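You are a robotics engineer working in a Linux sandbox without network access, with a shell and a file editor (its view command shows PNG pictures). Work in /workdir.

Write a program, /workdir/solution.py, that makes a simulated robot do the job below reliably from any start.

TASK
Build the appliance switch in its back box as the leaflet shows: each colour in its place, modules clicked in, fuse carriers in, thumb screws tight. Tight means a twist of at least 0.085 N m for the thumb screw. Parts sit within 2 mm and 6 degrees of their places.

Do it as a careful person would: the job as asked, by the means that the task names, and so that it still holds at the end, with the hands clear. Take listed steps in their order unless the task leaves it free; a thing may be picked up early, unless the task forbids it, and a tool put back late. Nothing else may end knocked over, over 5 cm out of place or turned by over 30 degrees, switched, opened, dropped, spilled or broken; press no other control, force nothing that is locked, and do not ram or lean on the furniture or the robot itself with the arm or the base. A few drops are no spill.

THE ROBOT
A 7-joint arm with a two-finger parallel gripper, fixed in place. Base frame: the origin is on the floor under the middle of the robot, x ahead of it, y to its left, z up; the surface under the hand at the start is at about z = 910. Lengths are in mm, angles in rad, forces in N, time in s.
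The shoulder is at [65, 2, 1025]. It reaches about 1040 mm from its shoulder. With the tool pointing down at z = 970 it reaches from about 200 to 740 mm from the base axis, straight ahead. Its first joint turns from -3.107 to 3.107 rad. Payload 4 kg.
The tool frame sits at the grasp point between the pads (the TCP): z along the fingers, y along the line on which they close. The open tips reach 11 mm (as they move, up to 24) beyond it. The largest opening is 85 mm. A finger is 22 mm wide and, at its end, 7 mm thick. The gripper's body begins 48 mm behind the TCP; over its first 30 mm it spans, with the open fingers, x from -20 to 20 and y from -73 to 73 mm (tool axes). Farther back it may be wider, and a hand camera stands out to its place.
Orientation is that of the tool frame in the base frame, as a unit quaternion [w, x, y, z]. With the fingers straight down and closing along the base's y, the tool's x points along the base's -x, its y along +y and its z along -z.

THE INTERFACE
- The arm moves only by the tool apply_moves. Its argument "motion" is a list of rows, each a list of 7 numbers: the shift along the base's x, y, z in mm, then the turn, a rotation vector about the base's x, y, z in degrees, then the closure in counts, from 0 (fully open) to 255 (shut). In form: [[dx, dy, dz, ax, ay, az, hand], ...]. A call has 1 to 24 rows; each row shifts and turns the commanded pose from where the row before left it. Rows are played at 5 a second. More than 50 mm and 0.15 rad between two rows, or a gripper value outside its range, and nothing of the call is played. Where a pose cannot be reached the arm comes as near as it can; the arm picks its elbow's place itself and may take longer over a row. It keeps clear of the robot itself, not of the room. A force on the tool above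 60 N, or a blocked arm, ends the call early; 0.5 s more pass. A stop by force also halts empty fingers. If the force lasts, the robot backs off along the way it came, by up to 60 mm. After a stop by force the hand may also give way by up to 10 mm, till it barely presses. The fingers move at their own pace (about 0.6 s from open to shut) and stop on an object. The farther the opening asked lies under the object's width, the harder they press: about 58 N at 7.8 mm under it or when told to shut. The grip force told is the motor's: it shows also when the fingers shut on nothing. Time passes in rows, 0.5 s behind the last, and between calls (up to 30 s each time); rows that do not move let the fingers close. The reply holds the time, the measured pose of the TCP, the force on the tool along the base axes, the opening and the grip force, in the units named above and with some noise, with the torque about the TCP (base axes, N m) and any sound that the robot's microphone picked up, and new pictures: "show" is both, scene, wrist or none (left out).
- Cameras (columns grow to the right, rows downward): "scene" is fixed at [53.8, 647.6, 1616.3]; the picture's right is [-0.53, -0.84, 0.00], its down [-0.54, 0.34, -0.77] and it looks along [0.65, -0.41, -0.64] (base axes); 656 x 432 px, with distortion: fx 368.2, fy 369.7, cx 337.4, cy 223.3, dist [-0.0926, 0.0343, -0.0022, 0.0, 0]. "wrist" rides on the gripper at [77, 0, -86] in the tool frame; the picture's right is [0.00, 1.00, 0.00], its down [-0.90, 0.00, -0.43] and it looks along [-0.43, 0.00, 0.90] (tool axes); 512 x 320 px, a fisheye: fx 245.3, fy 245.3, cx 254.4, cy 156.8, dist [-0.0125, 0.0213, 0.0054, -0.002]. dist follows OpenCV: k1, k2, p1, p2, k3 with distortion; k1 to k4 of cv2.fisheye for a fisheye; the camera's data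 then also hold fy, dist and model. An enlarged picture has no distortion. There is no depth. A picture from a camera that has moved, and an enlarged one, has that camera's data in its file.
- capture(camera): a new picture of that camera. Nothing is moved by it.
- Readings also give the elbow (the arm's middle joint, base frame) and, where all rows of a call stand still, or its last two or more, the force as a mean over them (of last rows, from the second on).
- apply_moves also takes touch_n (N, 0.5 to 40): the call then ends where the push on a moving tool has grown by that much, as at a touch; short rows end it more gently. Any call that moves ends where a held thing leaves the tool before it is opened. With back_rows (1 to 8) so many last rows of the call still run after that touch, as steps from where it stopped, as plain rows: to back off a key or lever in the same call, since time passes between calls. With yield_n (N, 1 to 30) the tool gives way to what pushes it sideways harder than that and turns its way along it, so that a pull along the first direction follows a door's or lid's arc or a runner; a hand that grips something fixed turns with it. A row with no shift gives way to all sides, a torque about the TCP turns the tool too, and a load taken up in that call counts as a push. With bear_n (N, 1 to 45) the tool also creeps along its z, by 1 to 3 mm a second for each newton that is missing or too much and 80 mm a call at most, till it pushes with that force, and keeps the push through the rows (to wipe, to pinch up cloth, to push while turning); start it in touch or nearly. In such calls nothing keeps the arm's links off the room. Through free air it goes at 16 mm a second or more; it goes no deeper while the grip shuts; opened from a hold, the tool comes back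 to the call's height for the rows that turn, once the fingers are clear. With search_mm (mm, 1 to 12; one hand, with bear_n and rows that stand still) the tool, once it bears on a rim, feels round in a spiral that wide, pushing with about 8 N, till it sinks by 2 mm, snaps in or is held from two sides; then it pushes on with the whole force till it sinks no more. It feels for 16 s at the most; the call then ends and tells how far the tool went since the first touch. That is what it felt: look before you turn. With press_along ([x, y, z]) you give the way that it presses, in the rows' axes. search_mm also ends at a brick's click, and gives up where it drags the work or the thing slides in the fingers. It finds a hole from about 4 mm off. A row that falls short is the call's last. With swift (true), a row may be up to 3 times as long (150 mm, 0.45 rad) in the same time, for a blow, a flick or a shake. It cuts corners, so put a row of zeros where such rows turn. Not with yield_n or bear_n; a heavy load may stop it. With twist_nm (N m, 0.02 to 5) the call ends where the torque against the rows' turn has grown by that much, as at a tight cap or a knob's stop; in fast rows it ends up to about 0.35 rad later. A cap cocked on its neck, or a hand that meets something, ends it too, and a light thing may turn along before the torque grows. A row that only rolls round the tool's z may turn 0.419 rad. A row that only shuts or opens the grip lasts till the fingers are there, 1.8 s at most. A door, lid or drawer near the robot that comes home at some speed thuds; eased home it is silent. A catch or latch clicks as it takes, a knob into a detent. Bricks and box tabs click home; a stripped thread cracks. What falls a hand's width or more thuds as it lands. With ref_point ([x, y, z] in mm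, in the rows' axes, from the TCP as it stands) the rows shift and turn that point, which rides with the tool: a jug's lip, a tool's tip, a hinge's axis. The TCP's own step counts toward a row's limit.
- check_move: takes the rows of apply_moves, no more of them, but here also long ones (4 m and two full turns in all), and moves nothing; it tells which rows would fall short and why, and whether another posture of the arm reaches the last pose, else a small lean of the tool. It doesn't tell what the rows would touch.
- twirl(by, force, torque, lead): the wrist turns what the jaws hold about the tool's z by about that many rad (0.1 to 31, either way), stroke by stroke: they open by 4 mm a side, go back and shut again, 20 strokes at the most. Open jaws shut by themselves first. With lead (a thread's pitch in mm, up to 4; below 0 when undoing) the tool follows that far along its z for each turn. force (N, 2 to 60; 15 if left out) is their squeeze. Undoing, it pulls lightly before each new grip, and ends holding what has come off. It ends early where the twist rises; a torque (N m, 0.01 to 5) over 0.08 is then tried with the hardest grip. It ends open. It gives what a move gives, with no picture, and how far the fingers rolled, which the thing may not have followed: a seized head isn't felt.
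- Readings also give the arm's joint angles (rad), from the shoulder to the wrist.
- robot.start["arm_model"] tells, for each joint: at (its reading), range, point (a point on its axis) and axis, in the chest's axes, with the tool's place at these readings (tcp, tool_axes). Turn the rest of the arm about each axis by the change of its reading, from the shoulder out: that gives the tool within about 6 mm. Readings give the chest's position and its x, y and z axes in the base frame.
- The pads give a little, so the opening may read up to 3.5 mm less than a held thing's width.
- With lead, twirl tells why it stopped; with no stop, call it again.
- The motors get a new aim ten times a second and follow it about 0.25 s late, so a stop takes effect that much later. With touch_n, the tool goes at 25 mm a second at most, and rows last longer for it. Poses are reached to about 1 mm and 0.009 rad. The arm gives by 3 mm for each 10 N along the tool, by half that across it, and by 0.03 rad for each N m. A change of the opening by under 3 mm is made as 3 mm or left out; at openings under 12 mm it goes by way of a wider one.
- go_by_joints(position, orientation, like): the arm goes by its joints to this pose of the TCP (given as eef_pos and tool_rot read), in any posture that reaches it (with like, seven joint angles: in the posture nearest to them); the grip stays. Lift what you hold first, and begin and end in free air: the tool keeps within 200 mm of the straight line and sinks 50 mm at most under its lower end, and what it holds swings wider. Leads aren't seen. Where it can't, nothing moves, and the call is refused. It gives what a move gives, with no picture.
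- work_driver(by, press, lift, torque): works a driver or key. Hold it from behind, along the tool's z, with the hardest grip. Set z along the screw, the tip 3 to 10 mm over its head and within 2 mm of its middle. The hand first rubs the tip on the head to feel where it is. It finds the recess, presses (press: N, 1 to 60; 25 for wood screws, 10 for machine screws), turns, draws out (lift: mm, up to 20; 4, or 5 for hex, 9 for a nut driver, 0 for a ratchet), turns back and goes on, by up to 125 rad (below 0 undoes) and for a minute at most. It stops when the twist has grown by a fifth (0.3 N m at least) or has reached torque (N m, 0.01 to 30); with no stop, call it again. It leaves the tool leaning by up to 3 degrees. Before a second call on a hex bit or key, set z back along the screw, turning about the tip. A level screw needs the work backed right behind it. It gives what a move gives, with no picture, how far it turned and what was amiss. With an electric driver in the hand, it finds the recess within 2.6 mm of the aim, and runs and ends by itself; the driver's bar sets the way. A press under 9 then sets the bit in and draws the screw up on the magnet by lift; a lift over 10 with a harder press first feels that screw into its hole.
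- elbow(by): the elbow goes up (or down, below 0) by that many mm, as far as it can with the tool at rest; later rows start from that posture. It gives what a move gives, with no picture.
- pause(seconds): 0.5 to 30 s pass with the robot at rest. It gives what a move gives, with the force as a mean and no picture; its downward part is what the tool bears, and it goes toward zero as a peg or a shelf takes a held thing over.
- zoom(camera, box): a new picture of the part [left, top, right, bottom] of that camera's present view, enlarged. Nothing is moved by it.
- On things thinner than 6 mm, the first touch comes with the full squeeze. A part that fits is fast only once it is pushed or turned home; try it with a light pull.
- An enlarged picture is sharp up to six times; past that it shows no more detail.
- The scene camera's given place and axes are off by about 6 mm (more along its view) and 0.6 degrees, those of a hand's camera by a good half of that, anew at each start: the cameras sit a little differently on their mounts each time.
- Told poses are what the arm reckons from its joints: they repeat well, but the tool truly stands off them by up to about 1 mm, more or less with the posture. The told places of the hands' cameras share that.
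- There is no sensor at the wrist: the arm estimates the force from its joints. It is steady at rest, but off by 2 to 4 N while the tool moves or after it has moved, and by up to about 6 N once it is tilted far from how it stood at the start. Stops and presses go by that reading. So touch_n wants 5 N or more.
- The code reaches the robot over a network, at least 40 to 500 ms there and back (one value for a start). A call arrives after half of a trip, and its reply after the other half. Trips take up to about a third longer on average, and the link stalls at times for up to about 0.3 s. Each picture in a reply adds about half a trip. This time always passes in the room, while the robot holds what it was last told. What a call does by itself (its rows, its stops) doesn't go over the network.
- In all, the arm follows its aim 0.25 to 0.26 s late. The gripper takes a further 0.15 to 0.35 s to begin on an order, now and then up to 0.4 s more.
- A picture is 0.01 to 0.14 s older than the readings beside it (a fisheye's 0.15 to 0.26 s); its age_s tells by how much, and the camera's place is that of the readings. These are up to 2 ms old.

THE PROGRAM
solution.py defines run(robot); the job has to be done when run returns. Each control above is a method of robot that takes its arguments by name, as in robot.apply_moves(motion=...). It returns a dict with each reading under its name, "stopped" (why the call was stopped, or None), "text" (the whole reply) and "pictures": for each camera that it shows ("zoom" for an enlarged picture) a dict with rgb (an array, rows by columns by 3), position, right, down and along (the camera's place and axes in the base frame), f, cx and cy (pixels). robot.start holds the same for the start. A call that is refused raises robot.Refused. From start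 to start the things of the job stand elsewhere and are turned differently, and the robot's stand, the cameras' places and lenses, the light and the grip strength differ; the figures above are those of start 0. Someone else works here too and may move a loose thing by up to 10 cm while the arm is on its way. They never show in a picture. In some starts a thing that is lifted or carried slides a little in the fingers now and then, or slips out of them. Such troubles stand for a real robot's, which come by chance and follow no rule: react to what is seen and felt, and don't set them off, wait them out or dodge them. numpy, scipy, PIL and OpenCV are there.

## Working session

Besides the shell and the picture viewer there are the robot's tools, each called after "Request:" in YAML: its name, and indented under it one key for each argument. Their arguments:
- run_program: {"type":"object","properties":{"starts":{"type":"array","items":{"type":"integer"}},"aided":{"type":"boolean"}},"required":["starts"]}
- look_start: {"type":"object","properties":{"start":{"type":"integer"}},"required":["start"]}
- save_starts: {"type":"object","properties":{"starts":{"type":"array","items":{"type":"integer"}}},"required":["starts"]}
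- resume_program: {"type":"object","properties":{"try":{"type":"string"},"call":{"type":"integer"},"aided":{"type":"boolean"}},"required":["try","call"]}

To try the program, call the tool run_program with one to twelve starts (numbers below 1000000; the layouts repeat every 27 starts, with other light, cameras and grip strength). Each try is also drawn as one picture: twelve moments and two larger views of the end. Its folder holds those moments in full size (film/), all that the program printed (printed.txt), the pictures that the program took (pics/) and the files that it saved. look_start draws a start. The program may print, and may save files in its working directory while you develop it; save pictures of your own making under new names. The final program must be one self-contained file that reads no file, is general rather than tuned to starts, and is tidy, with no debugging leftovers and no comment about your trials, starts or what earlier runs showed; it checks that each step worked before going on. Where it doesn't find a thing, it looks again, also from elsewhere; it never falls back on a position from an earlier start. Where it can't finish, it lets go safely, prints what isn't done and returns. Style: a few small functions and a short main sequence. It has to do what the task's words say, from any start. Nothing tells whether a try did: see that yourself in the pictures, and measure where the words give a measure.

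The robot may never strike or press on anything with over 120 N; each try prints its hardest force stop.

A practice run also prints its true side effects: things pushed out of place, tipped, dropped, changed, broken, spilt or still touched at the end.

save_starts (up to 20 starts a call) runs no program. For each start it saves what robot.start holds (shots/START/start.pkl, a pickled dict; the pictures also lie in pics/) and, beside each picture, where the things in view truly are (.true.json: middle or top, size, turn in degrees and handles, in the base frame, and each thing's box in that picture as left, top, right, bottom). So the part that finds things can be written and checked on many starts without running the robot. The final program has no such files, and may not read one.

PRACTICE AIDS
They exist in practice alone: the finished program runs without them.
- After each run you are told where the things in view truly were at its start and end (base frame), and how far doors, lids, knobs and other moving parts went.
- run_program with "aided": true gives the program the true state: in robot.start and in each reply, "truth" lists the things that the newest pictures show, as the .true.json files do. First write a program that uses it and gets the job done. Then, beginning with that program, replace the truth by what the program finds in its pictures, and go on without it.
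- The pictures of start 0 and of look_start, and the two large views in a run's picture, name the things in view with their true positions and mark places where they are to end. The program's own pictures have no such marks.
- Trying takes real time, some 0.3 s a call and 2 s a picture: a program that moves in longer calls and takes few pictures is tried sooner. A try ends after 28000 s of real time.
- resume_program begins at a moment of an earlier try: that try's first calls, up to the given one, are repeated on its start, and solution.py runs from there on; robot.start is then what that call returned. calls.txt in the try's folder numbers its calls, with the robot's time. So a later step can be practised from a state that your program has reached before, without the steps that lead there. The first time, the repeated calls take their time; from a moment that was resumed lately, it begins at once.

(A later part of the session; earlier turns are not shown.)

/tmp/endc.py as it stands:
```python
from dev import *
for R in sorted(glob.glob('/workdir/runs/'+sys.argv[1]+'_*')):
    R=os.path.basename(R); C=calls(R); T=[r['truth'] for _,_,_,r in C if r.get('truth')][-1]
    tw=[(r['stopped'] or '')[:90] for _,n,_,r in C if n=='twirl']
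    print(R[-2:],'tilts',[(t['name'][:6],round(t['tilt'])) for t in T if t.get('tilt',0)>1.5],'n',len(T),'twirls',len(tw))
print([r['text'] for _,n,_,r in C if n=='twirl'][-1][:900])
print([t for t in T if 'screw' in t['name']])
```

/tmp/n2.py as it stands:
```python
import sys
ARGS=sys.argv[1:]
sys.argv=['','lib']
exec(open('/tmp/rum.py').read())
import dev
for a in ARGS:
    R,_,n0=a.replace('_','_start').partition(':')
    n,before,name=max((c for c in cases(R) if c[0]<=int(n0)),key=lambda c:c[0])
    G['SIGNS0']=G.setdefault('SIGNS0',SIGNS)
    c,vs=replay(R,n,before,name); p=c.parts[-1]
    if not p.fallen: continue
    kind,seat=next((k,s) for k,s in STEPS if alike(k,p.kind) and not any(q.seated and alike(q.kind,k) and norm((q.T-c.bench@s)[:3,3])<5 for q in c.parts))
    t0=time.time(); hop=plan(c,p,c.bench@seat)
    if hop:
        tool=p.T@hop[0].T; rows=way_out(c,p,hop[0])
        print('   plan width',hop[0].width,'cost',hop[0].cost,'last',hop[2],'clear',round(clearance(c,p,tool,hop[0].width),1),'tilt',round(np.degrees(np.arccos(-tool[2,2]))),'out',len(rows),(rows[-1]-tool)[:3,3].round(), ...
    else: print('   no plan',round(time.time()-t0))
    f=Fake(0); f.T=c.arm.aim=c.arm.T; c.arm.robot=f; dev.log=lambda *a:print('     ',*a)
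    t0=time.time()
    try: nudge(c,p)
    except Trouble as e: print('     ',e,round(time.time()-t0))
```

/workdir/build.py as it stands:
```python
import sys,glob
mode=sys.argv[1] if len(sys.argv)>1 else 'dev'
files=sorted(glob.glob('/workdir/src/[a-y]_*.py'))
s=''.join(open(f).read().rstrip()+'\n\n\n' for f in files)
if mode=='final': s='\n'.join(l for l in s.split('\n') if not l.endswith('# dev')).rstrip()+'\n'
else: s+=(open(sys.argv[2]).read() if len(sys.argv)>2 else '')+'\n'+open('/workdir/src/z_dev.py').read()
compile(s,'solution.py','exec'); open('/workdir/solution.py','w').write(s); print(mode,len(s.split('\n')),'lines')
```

```bash
cd /workdir && (for s in 0 6 7 8 11 16; do python3 oracle.py $s 2>&1 | tail -1 | cut -c1-200; done > /tmp/o1.txt &  for s in 17 20 21 22 23 25; do python3 oracle.py $s 2>&1 | tail -1 | cut -c1-200; done > /tmp/o2.txt; wait); cat /tmp/o1.txt /tmp/o2.txt; ./rx /tmp/n2.py 024_116:613 024_119:539 2>&1 | grep -v "nudge\|lay wh"; python3 build.py dev; rm -rf old/src_026; cp -r src old/src_026
```

```text
0 None hops 29 sim 694 cpu 28
6 None hops 30 sim 670 cpu 16
7 None hops 29 sim 705 cpu 25
8 None hops 34 sim 799 cpu 19
11 None hops 36 sim 787 cpu 20
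16 None hops 29 sim 710 cpu 17
17 None hops 34 sim 772 cpu 30
20 None hops 30 sim 736 cpu 25
21 None hops 32 sim 747 cpu 22
22 None hops 31 sim 745 cpu 22
23 None hops 34 sim 785 cpu 21
25 None hops 32 sim 745 cpu 22
start116:609 module seed [-13. -28.  20.] sup [23] [0.71, 0.71, 0.71] [0.7] truth [-13. -33.  57.] tilt 33 fuse module err 0.9 tilt 32 cpu 24
   plan width 21 cost 2 last False clear 5.2 tilt 0 out 5 [ 0.  0. 45.] sure True 1
start119:535 thumb screw seed [-30.  11.  57.] sup [51] [0.45, 0.65, 0.65] [0.65] truth [-25.   3.  63.] tilt 78 thumb screw err 1.2 tilt 78 cpu 19
   plan width 14 cost 4.5 last False clear 1.4 tilt 10 out 5 [ 0.  0. 45.] sure True 5
dev 1764 lines
```

Request:
run_program:
  starts: [41,42,43,44,47,48,49,50,51,52,141,142]
  aided: false

```text
start 41: the program ran to its end; ended at 1805 s after 739 calls; force stops 0; side effects: none; picture: runs/027_start41/film.png
truly, at the start (base frame, mm): grid frame middle [476.0, -134.0, 914.0], turned 141.0 degrees; grid frame middle [617.0, -226.0, 914.0], turned 95.0 degrees; fuse carrier middle [573.0, -76.0, 922.0], turned 50.0 degrees; fuse carrier middle [419.0, 335.0, 922.0], turned 175.0 degrees; fuse carrier middle [483.0, 261.0, 922.0], turned 140.0 degrees; fuse carrier middle [452.0, 310.0, 922.0], turned -173.0 degrees; face plate middle [443.0, -235.0, 936.0], turned -90.0 degrees; red switch module middle [547.0, 295.0, 923.0], turned -32.0 degrees; fuse module middle [596.0, 67.0, 923.0], turned 177.0 degrees; blue switch module middle [634.0, 189.0, 923.0], turned -83.0 degrees; fuse module middle [548.0, 172.0, 923.0], turned 137.0 degrees; green switch module middle [381.0, 254.0, 923.0], turned -130.0 degrees; fuse module middle [546.0, 401.0, 923.0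], turned 66.0 degrees; yellow switch module middle [436.0, 429.0, 923.0], turned 173.0 degrees; fuse module middle [639.0, 329.0, 923.0], turned -153.0 degrees; thumb screw middle [635.0, 6.0, 917.0], turned 131.0 degrees
truly, at the end (base frame, mm): fuse carrier middle [511.0, 64.0, 974.0], turned 90.0 degrees; fuse carrier middle [449.0, 7.0, 974.0], turned -90.0 degrees; fuse carrier middle [448.0, 64.0, 974.0], turned -90.0 degrees; fuse carrier middle [511.0, 8.0, 974.0], turned -90.0 degrees; face plate middle [479.0, 49.0, 964.0], turned -90.0 degrees; red switch module middle [510.0, 92.0, 958.0], turned -90.0 degrees; fuse module middle [510.0, 64.0, 956.0], turned -90.0 degrees; blue switch module middle [510.0, 36.0, 958.0], turned -90.0 degrees; fuse module middle [510.0, 8.0, 956.0], turned -90.0 degrees; green switch module middle [448.0, 92.0, 958.0], turned -90.0 degrees; fuse module middle [448.0, 8.0, 956.0], turned 90.0 degrees; yellow switch module middle [448.0, 36.0, 958.0], turned -90.0 degrees; fuse module middle [448.0, 64.0, 956.0], turned -90.0 degrees; thumb screw middle [478.0, 110.0, 970.0], turned 77.0 degrees; thumb screw middle [478.0, -11.0, 970.0], turned -128.0 degrees; leaflet middle [803.0, 111.0, 1043.0], turned -92.0 degrees

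start 42: the program ran to its end; ended at 1412 s after 560 calls; force stops 0; side effects: none; picture: runs/027_start42/film.png
truly, at the start (base frame, mm): grid frame middle [579.0, -90.0, 914.0], turned -18.0 degrees; grid frame middle [737.0, -158.0, 914.0], turned -90.0 degrees; fuse carrier middle [755.0, -9.0, 922.0], turned 115.0 degrees; fuse carrier middle [527.0, 468.0, 922.0], turned -77.0 degrees; fuse carrier middle [647.0, 185.0, 922.0], turned -98.0 degrees; fuse carrier middle [614.0, 262.0, 922.0], turned -119.0 degrees; face plate middle [543.0, -235.0, 936.0], turned -90.0 degrees; red switch module middle [662.0, 360.0, 923.0], turned 62.0 degrees; fuse module middle [479.0, 309.0, 923.0], turned -96.0 degrees; blue switch module middle [520.0, 179.0, 923.0], turned 111.0 degrees; fuse module middle [521.0, 393.0, 923.0], turned -125.0 degrees; green switch module middle [701.0, 266.0, 923.0], turned 16.0 degrees; fuse module middle [739.0, 91.0, 923.0], turned -178.0 degrees; yellow switch module middle [696.0, 16.0, 923.0], turned 141.0 degrees; fuse module middle [702.0, 192.0, 923.0], turned 99.0 degrees; thumb screw middle [470.0, 4.0, 917.0], turned -72.0 degrees
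truly, at the end (base frame, mm): fuse carrier middle [610.0, 8.0, 974.0], turned 90.0 degrees; fuse carrier middle [548.0, 8.0, 974.0], turned -90.0 degrees; fuse carrier middle [610.0, 64.0, 974.0], turned -89.0 degrees; fuse carrier middle [547.0, 64.0, 974.0], turned -89.0 degrees; face plate middle [579.0, 50.0, 964.0], turned -90.0 degrees; red switch module middle [610.0, 92.0, 958.0], turned -90.0 degrees; fuse module middle [548.0, 64.0, 956.0], turned -89.0 degrees; blue switch module middle [610.0, 36.0, 958.0], turned -90.0 degrees; fuse module middle [548.0, 8.0, 956.0], turned -90.0 degrees; green switch module middle [547.0, 92.0, 958.0], turned -89.0 degrees; fuse module middle [610.0, 64.0, 956.0], turned -90.0 degrees; yellow switch module middle [548.0, 36.0, 958.0], turned -90.0 degrees; fuse module middle [610.0, 8.0, 956.0], turned -90.0 degrees; thumb screw middle [578.0, 110.0, 970.0], turned 87.0 degrees; thumb screw middle [578.0, -11.0, 970.0], turned -128.0 degrees; leaflet middle [909.0, 126.0, 1043.0], turned -95.0 degrees

start 43: the program ran to its end; ended at 1523 s after 583 calls; force stops 0; side effects: none; picture: runs/027_start43/film.png
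truly, at the start (base frame, mm): grid frame middle [475.0, -145.0, 914.0], turned 10.0 degrees; grid frame middle [653.0, -159.0, 914.0], turned 34.0 degrees; fuse carrier middle [416.0, 6.0, 922.0], turned -131.0 degrees; fuse carrier middle [495.0, 384.0, 922.0], turned 2.0 degrees; fuse carrier middle [603.0, 370.0, 922.0], turned 94.0 degrees; fuse carrier middle [426.0, 389.0, 922.0], turned -1.0 degrees; face plate middle [493.0, -285.0, 936.0], turned -90.0 degrees; red switch module middle [678.0, 300.0, 923.0], turned 178.0 degrees; fuse module middle [614.0, 143.0, 923.0], turned -56.0 degrees; blue switch module middle [686.0, 32.0, 923.0], turned -65.0 degrees; fuse module middle [616.0, 232.0, 923.0], turned 90.0 degrees; green switch module middle [427.0, 248.0, 923.0], turned -168.0 degrees; fuse module middle [493.0, 446.0, 923.0], turned -93.0 degrees; yellow switch module middle [504.0, 239.0, 923.0], turned 72.0 degrees; fuse module middle [542.0, 330.0, 923.0], turned 23.0 degrees; thumb screw middle [690.0, -44.0, 917.0], turned -32.0 degrees
truly, at the end (base frame, mm): fuse carrier middle [560.0, 14.0, 974.0], turned -90.0 degrees; fuse carrier middle [498.0, 14.0, 974.0], turned 90.0 degrees; fuse carrier middle [560.0, -42.0, 974.0], turned 90.0 degrees; fuse carrier middle [498.0, -43.0, 974.0], turned 90.0 degrees; face plate middle [529.0, 0.0, 964.0], turned -90.0 degrees; red switch module middle [559.0, 42.0, 958.0], turned -90.0 degrees; fuse module middle [560.0, 14.0, 956.0], turned -90.0 degrees; blue switch module middle [560.0, -14.0, 958.0], turned -90.0 degrees; fuse module middle [560.0, -42.0, 956.0], turned -90.0 degrees; green switch module middle [498.0, 42.0, 958.0], turned -91.0 degrees; fuse module middle [498.0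, -42.0, 956.0], turned -90.0 degrees; yellow switch module middle [498.0, -14.0, 958.0], turned -91.0 degrees; fuse module middle [498.0, 14.0, 956.0], turned -90.0 degrees; thumb screw middle [528.0, 60.0, 970.0], turned 41.0 degrees; thumb screw middle [528.0, -61.0, 970.0], turned -127.0 degrees; leaflet middle [850.0, 56.0, 1043.0], turned -88.0 degrees

start 44: the program ran to its end; ended at 1723 s after 641 calls; force stops 0; side effects: none; picture: runs/027_start44/film.png
truly, at the start (base frame, mm): grid frame middle [279.0, -478.0, 914.0], turned -43.0 degrees; grid frame middle [421.0, -755.0, 914.0], turned 126.0 degrees; fuse carrier middle [369.0, -288.0, 922.0], turned -117.0 degrees; fuse carrier middle [540.0, -440.0, 922.0], turned -16.0 degrees; fuse carrier middle [538.0, -384.0, 922.0], turned -67.0 degrees; fuse carrier middle [606.0, -59.0, 922.0], turned 147.0 degrees; face plate middle [182.0, -585.0, 936.0], turned -135.0 degrees; red switch module middle [426.0, -251.0, 923.0], turned -165.0 degrees; fuse module middle [446.0, -570.0, 923.0], turned 157.0 degrees; blue switch module middle [693.0, -176.0, 923.0], turned -113.0 degrees; fuse module middle [516.0, -308.0, 923.0], turned 137.0 degrees; green switch module middle [641.0, -226.0, 923.0], turned 179.0 degrees; fuse module middle [514.0, -166.0, 923.0], turned 27.0 degrees; yellow switch module middle [686.0, -308.0, 923.0], turned -163.0 degrees; fuse module middle [588.0, -325.0, 923.0], turned 168.0 degrees; thumb screw middle [592.0, -434.0, 917.0], turned 37.0 degrees
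truly, at the end (base frame, mm): fuse carrier middle [398.0, -377.0, 974.0], turned -135.0 degrees; fuse carrier middle [441.0, -422.0, 974.0], turned 45.0 degrees; fuse carrier middle [402.0, -461.0, 974.0], turned -135.0 degrees; fuse carrier middle [357.0, -416.0, 974.0], turned -135.0 degrees; face plate middle [409.0, -409.0, 964.0], turned -135.0 degrees; red switch module middle [461.0, -401.0, 958.0], turned -135.0 degrees; fuse module middle [402.0, -461.0, 956.0], turned -135.0 degrees; blue switch module middle [422.0, -441.0, 958.0], turned -135.0 degrees; fuse module middle [441.0, -422.0, 956.0], turned 45.0 degrees; green switch module middle [417.0, -358.0, 958.0], turned -135.0 degrees; fuse module middle [357.0, -417.0, 956.0], turned -135.0 degrees; yellow switch module middle [377.0, -397.0, 958.0], turned -136.0 degrees; fuse module middle [397.0, -378.0, 956.0], turned -135.0 degrees; thumb screw middle [451.0, -366.0, 970.0], turned 39.0 degrees; thumb screw middle [366.0, -451.0, 970.0], turned 161.0 degrees; leaflet middle [677.0, -592.0, 1043.0], turned -133.0 degrees

start 47: the program ran to its end; ended at 1650 s after 621 calls; force stops 0; side effects: none; picture: runs/027_start47/film.png
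truly, at the start (base frame, mm): grid frame middle [701.0, 173.0, 914.0], turned -152.0 degrees; grid frame middle [573.0, 282.0, 914.0], turned -21.0 degrees; fuse carrier middle [307.0, 521.0, 922.0], turned -121.0 degrees; fuse carrier middle [442.0, 150.0, 922.0], turned 126.0 degrees; fuse carrier middle [193.0, 578.0, 922.0], turned -113.0 degrees; fuse carrier middle [316.0, 388.0, 922.0], turned 143.0 degrees; face plate middle [550.0, 6.0, 936.0], turned -45.0 degrees; red switch module middle [233.0, 391.0, 923.0], turned 101.0 degrees; fuse module middle [54.0, 411.0, 923.0], turned 45.0 degrees; blue switch module middle [133.0, 538.0, 923.0], turned -41.0 degrees; fuse module middle [400.0, 391.0, 923.0], turned 123.0 degrees; green switch module middle [138.0, 350.0, 923.0], turned -82.0 degrees; fuse module middle [241.0, 544.0, 923.0], turned 32.0 degrees; yellow switch module middle [171.0, 471.0, 923.0], turned 65.0 degrees; fuse module middle [205.0, 247.0, 923.0], turned 58.0 degrees; thumb screw middle [596.0, 239.0, 919.0], turned -68.0 degrees
truly, at the end (base frame, mm): fuse carrier middle [342.0, 220.0, 974.0], turned -45.0 degrees; fuse carrier middle [386.0, 264.0, 974.0], turned 135.0 degrees; fuse carrier middle [381.0, 181.0, 974.0], turned -45.0 degrees; fuse carrier middle [425.0, 225.0, 974.0], turned 135.0 degrees; face plate middle [374.0, 232.0, 964.0], turned -45.0 degrees; red switch module middle [366.0, 284.0, 958.0], turned -45.0 degrees; fuse module middle [382.0, 181.0, 956.0], turned -45.0 degrees; blue switch module middle [406.0, 245.0, 958.0], turned -45.0 degrees; fuse module middle [386.0, 265.0, 956.0], turned -45.0 degrees; green switch module middle [322.0, 241.0, 958.0], turned -45.0 degrees; fuse module middle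 [342.0, 221.0, 956.0], turned -45.0 degrees; yellow switch module middle [362.0, 201.0, 958.0], turned -45.0 degrees; fuse module middle [426.0, 225.0, 956.0], turned -45.0 degrees; thumb screw middle [416.0, 189.0, 970.0], turned 147.0 degrees; thumb screw middle [331.0, 275.0, 970.0], turned 116.0 degrees; leaflet middle [551.0, 538.0, 1043.0], turned -45.0 degrees

start 48: the program ran to its end; ended at 2282 s after 892 calls; force stops 0; side effects: none; picture: runs/027_start48/film.png
truly, at the start (base frame, mm): grid frame middle [502.0, -120.0, 914.0], turned -49.0 degrees; grid frame middle [719.0, -121.0, 914.0], turned 105.0 degrees; fuse carrier middle [694.0, 217.0, 922.0], turned 153.0 degrees; fuse carrier middle [625.0, -115.0, 922.0], turned -75.0 degrees; fuse carrier middle [759.0, 31.0, 922.0], turned -12.0 degrees; fuse carrier middle [472.0, 276.0, 922.0], turned -156.0 degrees; face plate middle [543.0, -235.0, 936.0], turned -90.0 degrees; red switch module middle [654.0, 352.0, 923.0], turned 22.0 degrees; fuse module middle [455.0, 63.0, 923.0], turned -76.0 degrees; blue switch module middle [555.0, 401.0, 923.0], turned 105.0 degrees; fuse module middle [602.0, 183.0, 923.0], turned 7.0 degrees; green switch module middle [456.0, 139.0, 923.0], turned -63.0 degrees; fuse module middle [536.0, 270.0, 923.0], turned -141.0 degrees; yellow switch module middle [759.0, 153.0, 923.0], turned -89.0 degrees; fuse module middle [713.0, 93.0, 923.0], turned 14.0 degrees; thumb screw middle [456.0, -7.0, 917.0], turned -9.0 degrees
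truly, at the end (base frame, mm): fuse carrier middle [548.0, 64.0, 974.0], turned 91.0 degrees; fuse carrier middle [610.0, 8.0, 974.0], turned -90.0 degrees; fuse carrier middle [610.0, 64.0, 974.0], turned -90.0 degrees; fuse carrier middle [549.0, 8.0, 974.0], turned -89.0 degrees; face plate middle [578.0, 50.0, 964.0], turned -90.0 degrees; red switch module middle [610.0, 92.0, 958.0], turned -90.0 degrees; fuse module middle [610.0, 8.0, 956.0], turned -90.0 degrees; blue switch module middle [610.0, 36.0, 958.0], turned -90.0 degrees; fuse module middle [548.0, 64.0, 956.0], turned -90.0 degrees; green switch module middle [548.0, 92.0, 958.0], turned -90.0 degrees; fuse module middle [548.0, 8.0, 956.0], turned -90.0 degrees; yellow switch module middle [548.0, 36.0, 958.0], turned -90.0 degrees; fuse module middle [610.0, 64.0, 956.0], turned -90.0 degrees; thumb screw middle [578.0, 111.0, 970.0], turned 97.0 degrees; thumb screw middle [578.0, -10.0, 970.0], turned 161.0 degrees; leaflet middle [918.0, 46.0, 1043.0], turned -93.0 degrees

start 49: the program ran to its end; ended at 1579 s after 564 calls; force stops 0; side effects: none; picture: runs/027_start49/film.png
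truly, at the start (base frame, mm): grid frame middle [492.0, -142.0, 914.0], turned 7.0 degrees; grid frame middle [651.0, -165.0, 914.0], turned -5.0 degrees; fuse carrier middle [655.0, 206.0, 922.0], turned 180.0 degrees; fuse carrier middle [523.0, 318.0, 922.0], turned -114.0 degrees; fuse carrier middle [557.0, 251.0, 922.0], turned 146.0 degrees; fuse carrier middle [606.0, 119.0, 922.0], turned -122.0 degrees; face plate middle [493.0, -285.0, 936.0], turned -90.0 degrees; red switch module middle [539.0, 140.0, 923.0], turned -12.0 degrees; fuse module middle [679.0, 130.0, 923.0], turned 14.0 degrees; blue switch module middle [440.0, 128.0, 923.0], turned -52.0 degrees; fuse module middle [682.0, -79.0, 923.0], turned -14.0 degrees; green switch module middle [389.0, 239.0, 923.0], turned 42.0 degrees; fuse module middle [694.0, -7.0, 923.0], turned -106.0 degrees; yellow switch module middle [444.0, 319.0, 923.0], turned 54.0 degrees; fuse module middle [647.0, 291.0, 923.0], turned -179.0 degrees; thumb screw middle [542.0, -196.0, 917.0], turned -116.0 degrees
truly, at the end (base frame, mm): fuse carrier middle [560.0, -42.0, 974.0], turned -90.0 degrees; fuse carrier middle [497.0, -43.0, 974.0], turned -90.0 degrees; fuse carrier middle [498.0, 13.0, 974.0], turned 90.0 degrees; fuse carrier middle [560.0, 14.0, 974.0], turned -90.0 degrees; face plate middle [528.0, -1.0, 964.0], turned -90.0 degrees; red switch module middle [560.0, 42.0, 958.0], turned -90.0 degrees; fuse module middle [498.0, 14.0, 956.0], turned -90.0 degrees; blue switch module middle [560.0, -14.0, 958.0], turned -90.0 degrees; fuse module middle [560.0, -42.0, 956.0], turned 90.0 degrees; green switch module middle [498.0, 42.0, 958.0], turned -91.0 degrees; fuse module middle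 [560.0, 14.0, 956.0], turned -90.0 degrees; yellow switch module middle [498.0, -14.0, 958.0], turned -90.0 degrees; fuse module middle [498.0, -42.0, 956.0], turned -90.0 degrees; thumb screw middle [528.0, 60.0, 970.0], turned 84.0 degrees; thumb screw middle [528.0, -61.0, 970.0], turned -143.0 degrees; leaflet middle [851.0, 24.0, 1043.0], turned -85.0 degrees

start 50: the program ran to its end; ended at 1718 s after 671 calls; force stops 0; side effects: none; picture: runs/027_start50/film.png
truly, at the start (base frame, mm): grid frame middle [462.0, -80.0, 914.0], turned -5.0 degrees; grid frame middle [635.0, -82.0, 914.0], turned 10.0 degrees; fuse carrier middle [486.0, 489.0, 922.0], turned 78.0 degrees; fuse carrier middle [422.0, -9.0, 922.0], turned 134.0 degrees; fuse carrier middle [500.0, 320.0, 922.0], turned -11.0 degrees; fuse carrier middle [683.0, 339.0, 922.0], turned -23.0 degrees; face plate middle [493.0, -235.0, 936.0], turned -90.0 degrees; red switch module middle [431.0, 251.0, 923.0], turned 7.0 degrees; fuse module middle [507.0, 256.0, 923.0], turned -136.0 degrees; blue switch module middle [695.0, 15.0, 923.0], turned -15.0 degrees; fuse module middle [650.0, 124.0, 923.0], turned -105.0 degrees; green switch module middle [592.0, 380.0, 923.0], turned -20.0 degrees; fuse module middle [609.0, 295.0, 923.0], turned 145.0 degrees; yellow switch module middle [553.0, 188.0, 923.0], turned 174.0 degrees; fuse module middle [464.0, 417.0, 923.0], turned -57.0 degrees; thumb screw middle [694.0, -58.0, 924.0], turned 25.0 degrees
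truly, at the end (base frame, mm): fuse carrier middle [498.0, 8.0, 974.0], turned 90.0 degrees; fuse carrier middle [560.0, 64.0, 974.0], turned 90.0 degrees; fuse carrier middle [559.0, 8.0, 974.0], turned -90.0 degrees; fuse carrier middle [498.0, 63.0, 974.0], turned -90.0 degrees; face plate middle [528.0, 50.0, 964.0], turned -90.0 degrees; red switch module middle [560.0, 92.0, 958.0], turned -90.0 degrees; fuse module middle [560.0, 8.0, 956.0], turned -90.0 degrees; blue switch module middle [560.0, 36.0, 958.0], turned -90.0 degrees; fuse module middle [560.0, 64.0, 956.0], turned -90.0 degrees; green switch module middle [498.0, 92.0, 958.0], turned -90.0 degrees; fuse module middle [498.0, 64.0, 956.0], turned -90.0 degrees; yellow switch module middle [498.0, 36.0, 958.0], turned -90.0 degrees; fuse module middle [498.0, 8.0, 956.0], turned -90.0 degrees; thumb screw middle [528.0, -11.0, 970.0], turned -61.0 degrees; thumb screw middle [528.0, 110.0, 970.0], turned 111.0 degrees; leaflet middle [838.0, 136.0, 1043.0], turned -89.0 degrees

start 51: the program ran to its end; ended at 1860 s after 676 calls; force stops 0; side effects: none; picture: runs/027_start51/film.png
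truly, at the start (base frame, mm): grid frame middle [488.0, 22.0, 914.0], turned 2.0 degrees; grid frame middle [642.0, 22.0, 914.0], turned -4.0 degrees; fuse carrier middle [421.0, 226.0, 922.0], turned -111.0 degrees; fuse carrier middle [582.0, 463.0, 922.0], turned -166.0 degrees; fuse carrier middle [592.0, 306.0, 922.0], turned 91.0 degrees; fuse carrier middle [402.0, 165.0, 922.0], turned 14.0 degrees; face plate middle [493.0, -135.0, 936.0], turned -90.0 degrees; red switch module middle [640.0, 142.0, 923.0], turned 88.0 degrees; fuse module middle [521.0, 290.0, 923.0], turned 153.0 degrees; blue switch module middle [544.0, 375.0, 923.0], turned -67.0 degrees; fuse module middle [701.0, 335.0, 923.0], turned 151.0 degrees; green switch module middle [631.0, 367.0, 923.0], turned 28.0 degrees; fuse module middle [714.0, 505.0, 923.0], turned -78.0 degrees; yellow switch module middle [694.0, 188.0, 923.0], turned -6.0 degrees; fuse module middle [443.0, 316.0, 923.0], turned -130.0 degrees; thumb screw middle [700.0, 88.0, 917.0], turned 65.0 degrees
truly, at the end (base frame, mm): fuse carrier middle [561.0, 108.0, 974.0], turned -90.0 degrees; fuse carrier middle [498.0, 164.0, 974.0], turned -90.0 degrees; fuse carrier middle [560.0, 163.0, 974.0], turned 90.0 degrees; fuse carrier middle [498.0, 108.0, 974.0], turned -90.0 degrees; face plate middle [528.0, 150.0, 964.0], turned -90.0 degrees; red switch module middle [560.0, 192.0, 958.0], turned -90.0 degrees; fuse module middle [560.0, 164.0, 956.0], turned -90.0 degrees; blue switch module middle [560.0, 136.0, 958.0], turned -90.0 degrees; fuse module middle [498.0, 164.0, 956.0], turned -89.0 degrees; green switch module middle [497.0, 192.0, 958.0], turned -90.0 degrees; fuse module middle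 [498.0, 108.0, 956.0], turned -90.0 degrees; yellow switch module middle [498.0, 136.0, 958.0], turned -90.0 degrees; fuse module middle [560.0, 108.0, 956.0], turned -90.0 degrees; thumb screw middle [528.0, 210.0, 970.0], turned -145.0 degrees; thumb screw middle [528.0, 89.0, 970.0], turned -90.0 degrees; leaflet middle [852.0, 135.0, 1043.0], turned -88.0 degrees

start 52: the program ran to its end; ended at 1522 s after 577 calls; force stops 0; side effects: none; picture: runs/027_start52/film.png
truly, at the start (base frame, mm): grid frame middle [455.0, -109.0, 914.0], turned -9.0 degrees; grid frame middle [654.0, -155.0, 914.0], turned 90.0 degrees; fuse carrier middle [371.0, 326.0, 922.0], turned -114.0 degrees; fuse carrier middle [507.0, 222.0, 922.0], turned 175.0 degrees; fuse carrier middle [695.0, 443.0, 922.0], turned 164.0 degrees; fuse carrier middle [495.0, 180.0, 922.0], turned 74.0 degrees; face plate middle [443.0, -235.0, 936.0], turned -90.0 degrees; red switch module middle [652.0, 217.0, 923.0], turned 7.0 degrees; fuse module middle [625.0, 9.0, 923.0], turned -20.0 degrees; blue switch module middle [396.0, 187.0, 923.0], turned -54.0 degrees; fuse module middle [543.0, 326.0, 923.0], turned -70.0 degrees; green switch module middle [571.0, 237.0, 923.0], turned 168.0 degrees; fuse module middle [459.0, 352.0, 923.0], turned -81.0 degrees; yellow switch module middle [360.0, -26.0, 923.0], turned -37.0 degrees; fuse module middle [536.0, 405.0, 923.0], turned -1.0 degrees; thumb screw middle [625.0, -199.0, 922.0], turned -169.0 degrees
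truly, at the end (base frame, mm): fuse carrier middle [448.0, 64.0, 974.0], turned -90.0 degrees; fuse carrier middle [510.0, 8.0, 974.0], turned 90.0 degrees; fuse carrier middle [448.0, 7.0, 974.0], turned 90.0 degrees; fuse carrier middle [509.0, 63.0, 974.0], turned 90.0 degrees; face plate middle [478.0, 50.0, 964.0], turned -90.0 degrees; red switch module middle [510.0, 92.0, 958.0], turned -90.0 degrees; fuse module middle [510.0, 64.0, 956.0], turned -90.0 degrees; blue switch module middle [510.0, 36.0, 958.0], turned -90.0 degrees; fuse module middle [510.0, 8.0, 956.0], turned -90.0 degrees; green switch module middle [448.0, 92.0, 958.0], turned -90.0 degrees; fuse module middle [448.0, 64.0, 956.0], turned -90.0 degrees; yellow switch module middle [448.0, 36.0, 958.0], turned -90.0 degrees; fuse module middle [448.0, 8.0, 956.0], turned -90.0 degrees; thumb screw middle [478.0, 110.0, 970.0], turned 35.0 degrees; thumb screw middle [478.0, -11.0, 970.0], turned -129.0 degrees; leaflet middle [791.0, 178.0, 1043.0], turned -89.0 degrees

start 141: the program ran to its end; ended at 1591 s after 583 calls; force stops 0; side effects: none; picture: runs/027_start141/film.png
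truly, at the start (base frame, mm): grid frame middle [516.0, -240.0, 914.0], turned 29.0 degrees; grid frame middle [729.0, -161.0, 914.0], turned -104.0 degrees; fuse carrier middle [461.0, -123.0, 922.0], turned -5.0 degrees; fuse carrier middle [523.0, 69.0, 922.0], turned 151.0 degrees; fuse carrier middle [519.0, 120.0, 922.0], turned 11.0 degrees; fuse carrier middle [784.0, 222.0, 922.0], turned -19.0 degrees; face plate middle [543.0, -335.0, 936.0], turned -90.0 degrees; red switch module middle [662.0, 298.0, 923.0], turned 93.0 degrees; fuse module middle [456.0, -26.0, 923.0], turned -59.0 degrees; blue switch module middle [664.0, 199.0, 923.0], turned -19.0 degrees; fuse module middle [644.0, 122.0, 923.0], turned 48.0 degrees; green switch module middle [555.0, 301.0, 923.0], turned -18.0 degrees; fuse module middle [728.0, -44.0, 923.0], turned 62.0 degrees; yellow switch module middle [731.0, 63.0, 923.0], turned -102.0 degrees; fuse module middle [552.0, 197.0, 923.0], turned -90.0 degrees; thumb screw middle [720.0, -293.0, 917.0], turned -35.0 degrees
truly, at the end (base frame, mm): fuse carrier middle [548.0, -92.0, 974.0], turned 90.0 degrees; fuse carrier middle [610.0, -37.0, 974.0], turned 90.0 degrees; fuse carrier middle [610.0, -92.0, 974.0], turned 90.0 degrees; fuse carrier middle [548.0, -36.0, 974.0], turned -90.0 degrees; face plate middle [578.0, -50.0, 964.0], turned -90.0 degrees; red switch module middle [610.0, -8.0, 958.0], turned -90.0 degrees; fuse module middle [610.0, -92.0, 956.0], turned -90.0 degrees; blue switch module middle [610.0, -64.0, 958.0], turned -90.0 degrees; fuse module middle [548.0, -36.0, 956.0], turned -90.0 degrees; green switch module middle [548.0, -8.0, 958.0], turned -90.0 degrees; fuse module middle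 [610.0, -36.0, 956.0], turned -90.0 degrees; yellow switch module middle [548.0, -64.0, 958.0], turned -90.0 degrees; fuse module middle [548.0, -92.0, 956.0], turned -90.0 degrees; thumb screw middle [578.0, -111.0, 970.0], turned -155.0 degrees; thumb screw middle [578.0, 10.0, 970.0], turned 83.0 degrees; leaflet middle [914.0, -78.0, 1043.0], turned -92.0 degrees

start 142: the program ran to its end; ended at 1528 s after 514 calls; force stops 0; side effects: none; picture: runs/027_start142/film.png
truly, at the start (base frame, mm): grid frame middle [439.0, 76.0, 914.0], turned 12.0 degrees; grid frame middle [612.0, -38.0, 914.0], turned 87.0 degrees; fuse carrier middle [385.0, 406.0, 922.0], turned 152.0 degrees; fuse carrier middle [409.0, 549.0, 922.0], turned -59.0 degrees; fuse carrier middle [274.0, 287.0, 922.0], turned 45.0 degrees; fuse carrier middle [465.0, 446.0, 922.0], turned -50.0 degrees; face plate middle [343.0, -35.0, 936.0], turned -90.0 degrees; red switch module middle [286.0, 611.0, 923.0], turned -9.0 degrees; fuse module middle [523.0, 175.0, 923.0], turned 83.0 degrees; blue switch module middle [320.0, 380.0, 923.0], turned -109.0 degrees; fuse module middle [404.0, 610.0, 923.0], turned -155.0 degrees; green switch module middle [325.0, 489.0, 923.0], turned -116.0 degrees; fuse module middle [528.0, 466.0, 923.0], turned -43.0 degrees; yellow switch module middle [508.0, 251.0, 923.0], turned 130.0 degrees; fuse module middle [536.0, 539.0, 923.0], turned 115.0 degrees; thumb screw middle [630.0, 50.0, 917.0], turned -84.0 degrees
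truly, at the end (base frame, mm): fuse carrier middle [410.0, 264.0, 974.0], turned 90.0 degrees; fuse carrier middle [348.0, 263.0, 974.0], turned -90.0 degrees; fuse carrier middle [348.0, 207.0, 974.0], turned 90.0 degrees; fuse carrier middle [410.0, 207.0, 974.0], turned -90.0 degrees; face plate middle [378.0, 250.0, 964.0], turned -90.0 degrees; red switch module middle [409.0, 292.0, 958.0], turned -90.0 degrees; fuse module middle [410.0, 264.0, 956.0], turned -90.0 degrees; blue switch module middle [410.0, 236.0, 958.0], turned -90.0 degrees; fuse module middle [348.0, 208.0, 956.0], turned -90.0 degrees; green switch module middle [348.0, 292.0, 958.0], turned -90.0 degrees; fuse module middle [410.0, 208.0, 956.0], turned -90.0 degrees; yellow switch module middle [348.0, 236.0, 958.0], turned -90.0 degrees; fuse module middle [348.0, 264.0, 956.0], turned -90.0 degrees; thumb screw middle [378.0, 189.0, 970.0], turned -70.0 degrees; thumb screw middle [378.0, 310.0, 970.0], turned -56.0 degrees; leaflet middle [692.0, 391.0, 1043.0], turned -91.0 degrees
```

```bash
cd /workdir; ls; wc -l src/*.py; for d in runs/027_start*; do echo == $d; grep TROUBLE $d/log.txt | cut -c1-200; done
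```

```text
build.py
dev.py
dims.py
ed.py
exp1.py
inj.py
kin.py
lib0.py
lib1.py
log.txt
m1.pkl
m1.py
m2.pkl
m2.py
m3.pkl
m3.py
m4.py
meas.py
old
oracle.py
p1.py
p2.py
pics
resume.py
runs
rx
sheet.py
shots
shw.py
solution.py
src
start0
v
vis.py
  131 src/a_geom.py
  106 src/b_shapes.py
  202 src/c_vision.py
  154 src/d_arm.py
  118 src/e_kinds.py
  106 src/f_room.py
  352 src/g_sight.py
  121 src/h_plan.py
  338 src/i_work.py
   81 src/j_main.py
   37 src/z_dev.py
 1746 total
== runs/027_start141
[112 240s] TROUBLE the move was stopped: stopped in row 7: the held thing left the tool; the commanded pose is now the measured one 
== runs/027_start142
== runs/027_start41
[172 351s] TROUBLE the move was stopped: stopped in row 16: the held thing left the tool; the commanded pose is now the measured one 
[418 876s] TROUBLE the move was stopped: stopped in row 16: the held thing left the tool; the commanded pose is now the measured one 
[451 934s] TROUBLE the move was stopped: stopped in row 5: the held thing left the tool; the commanded pose is now the measured one 
[669 1677s] TROUBLE the move was stopped: stopped in row 14: the held thing left the tool; the commanded pose is now the measured one 
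== runs/027_start42
== runs/027_start43
[70 148s] TROUBLE the move was stopped: stopped in row 9: the held thing left the tool; the commanded pose is now the measured one 
[116 252s] TROUBLE the move was stopped: stopped in row 11: the held thing left the tool; the commanded pose is now the measured one 
[416 855s] TROUBLE the move was stopped: stopped in row 5: the held thing left the tool; the commanded pose is now the measured one 
== runs/027_start44
[84 186s] TROUBLE the grid frame slipped out of the fingers 
[270 584s] TROUBLE the move was stopped: stopped in row 5: the held thing left the tool; the commanded pose is now the measured one 
[455 984s] TROUBLE the move was stopped: stopped in row 5: the held thing left the tool; the commanded pose is now the measured one 
== runs/027_start47
[114 247s] TROUBLE the red switch is not where it was 
[486 1210s] TROUBLE the thumb screw does not stand in its hole 
== runs/027_start48
[428 1160s] TROUBLE the thumb screw slipped out of the fingers 
[461 1222s] TROUBLE the thumb screw slipped out of the fingers 
[495 1288s] TROUBLE the move was stopped: stopped in row 3: the held thing left the tool; the commanded pose is now the measured one 
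[528 1353s] TROUBLE the thumb screw slipped out of the fingers 
[557 1408s] TROUBLE the thumb screw slipped out of the fingers 
[591 1474s] TROUBLE the thumb screw slipped out of the fingers 
[620 1528s] TROUBLE the thumb screw slipped out of the fingers 
[653 1594s] TROUBLE the thumb screw slipped out of the fingers 
[684 1650s] TROUBLE the thumb screw could not be gripped 
[692 1667s] TROUBLE the thumb screw could not be gripped 
[700 1682s] TROUBLE the thumb screw could not be gripped 
== runs/027_start49
[82 188s] TROUBLE the red switch is not where it was 
[287 658s] TROUBLE the move was stopped: stopped in row 10: the held thing left the tool; the commanded pose is now the measured one 
== runs/027_start50
[387 819s] TROUBLE the move was stopped: stopped in row 5: the held thing left the tool; the commanded pose is now the measured one 
[494 1196s] TROUBLE the move was stopped: stopped in row 5: the held thing left the tool; the commanded pose is now the measured one 
[583 1560s] TROUBLE the move was stopped: stopped in row 8: the held thing left the tool; the commanded pose is now the measured one 
== runs/027_start51
[409 953s] TROUBLE the thumb screw could not be gripped 
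[420 973s] TROUBLE the thumb screw is not where it was 
== runs/027_start52
[330 681s] TROUBLE the fuse module could not be gripped 
```

```bash
cd /workdir; cat build.py; ./rx /tmp/endc.py 027 2>&1 | tail -40
```

```text
import sys,glob
mode=sys.argv[1] if len(sys.argv)>1 else 'dev'
files=sorted(glob.glob('/workdir/src/[a-y]_*.py'))
s=''.join(open(f).read().rstrip()+'\n\n\n' for f in files)
if mode=='final': s='\n'.join(l for l in s.split('\n') if not l.endswith('# dev')).rstrip()+'\n'
else: s+=(open(sys.argv[2]).read() if len(sys.argv)>2 else '')+'\n'+open('/workdir/src/z_dev.py').read()
compile(s,'solution.py','exec'); open('/workdir/solution.py','w').write(s); print(mode,len(s.split('\n')),'lines')
Traceback (most recent call last):
  File "<string>", line 1, in <module>
    import sys; sys.argv=['']+sys.argv[1:]; exec(open('/tmp/endc.py').read())
                                            ~~~~^^^^^^^^^^^^^^^^^^^^^^^^^^^^^
  File "<string>", line 3, in <module>
IndexError: list index out of range
```

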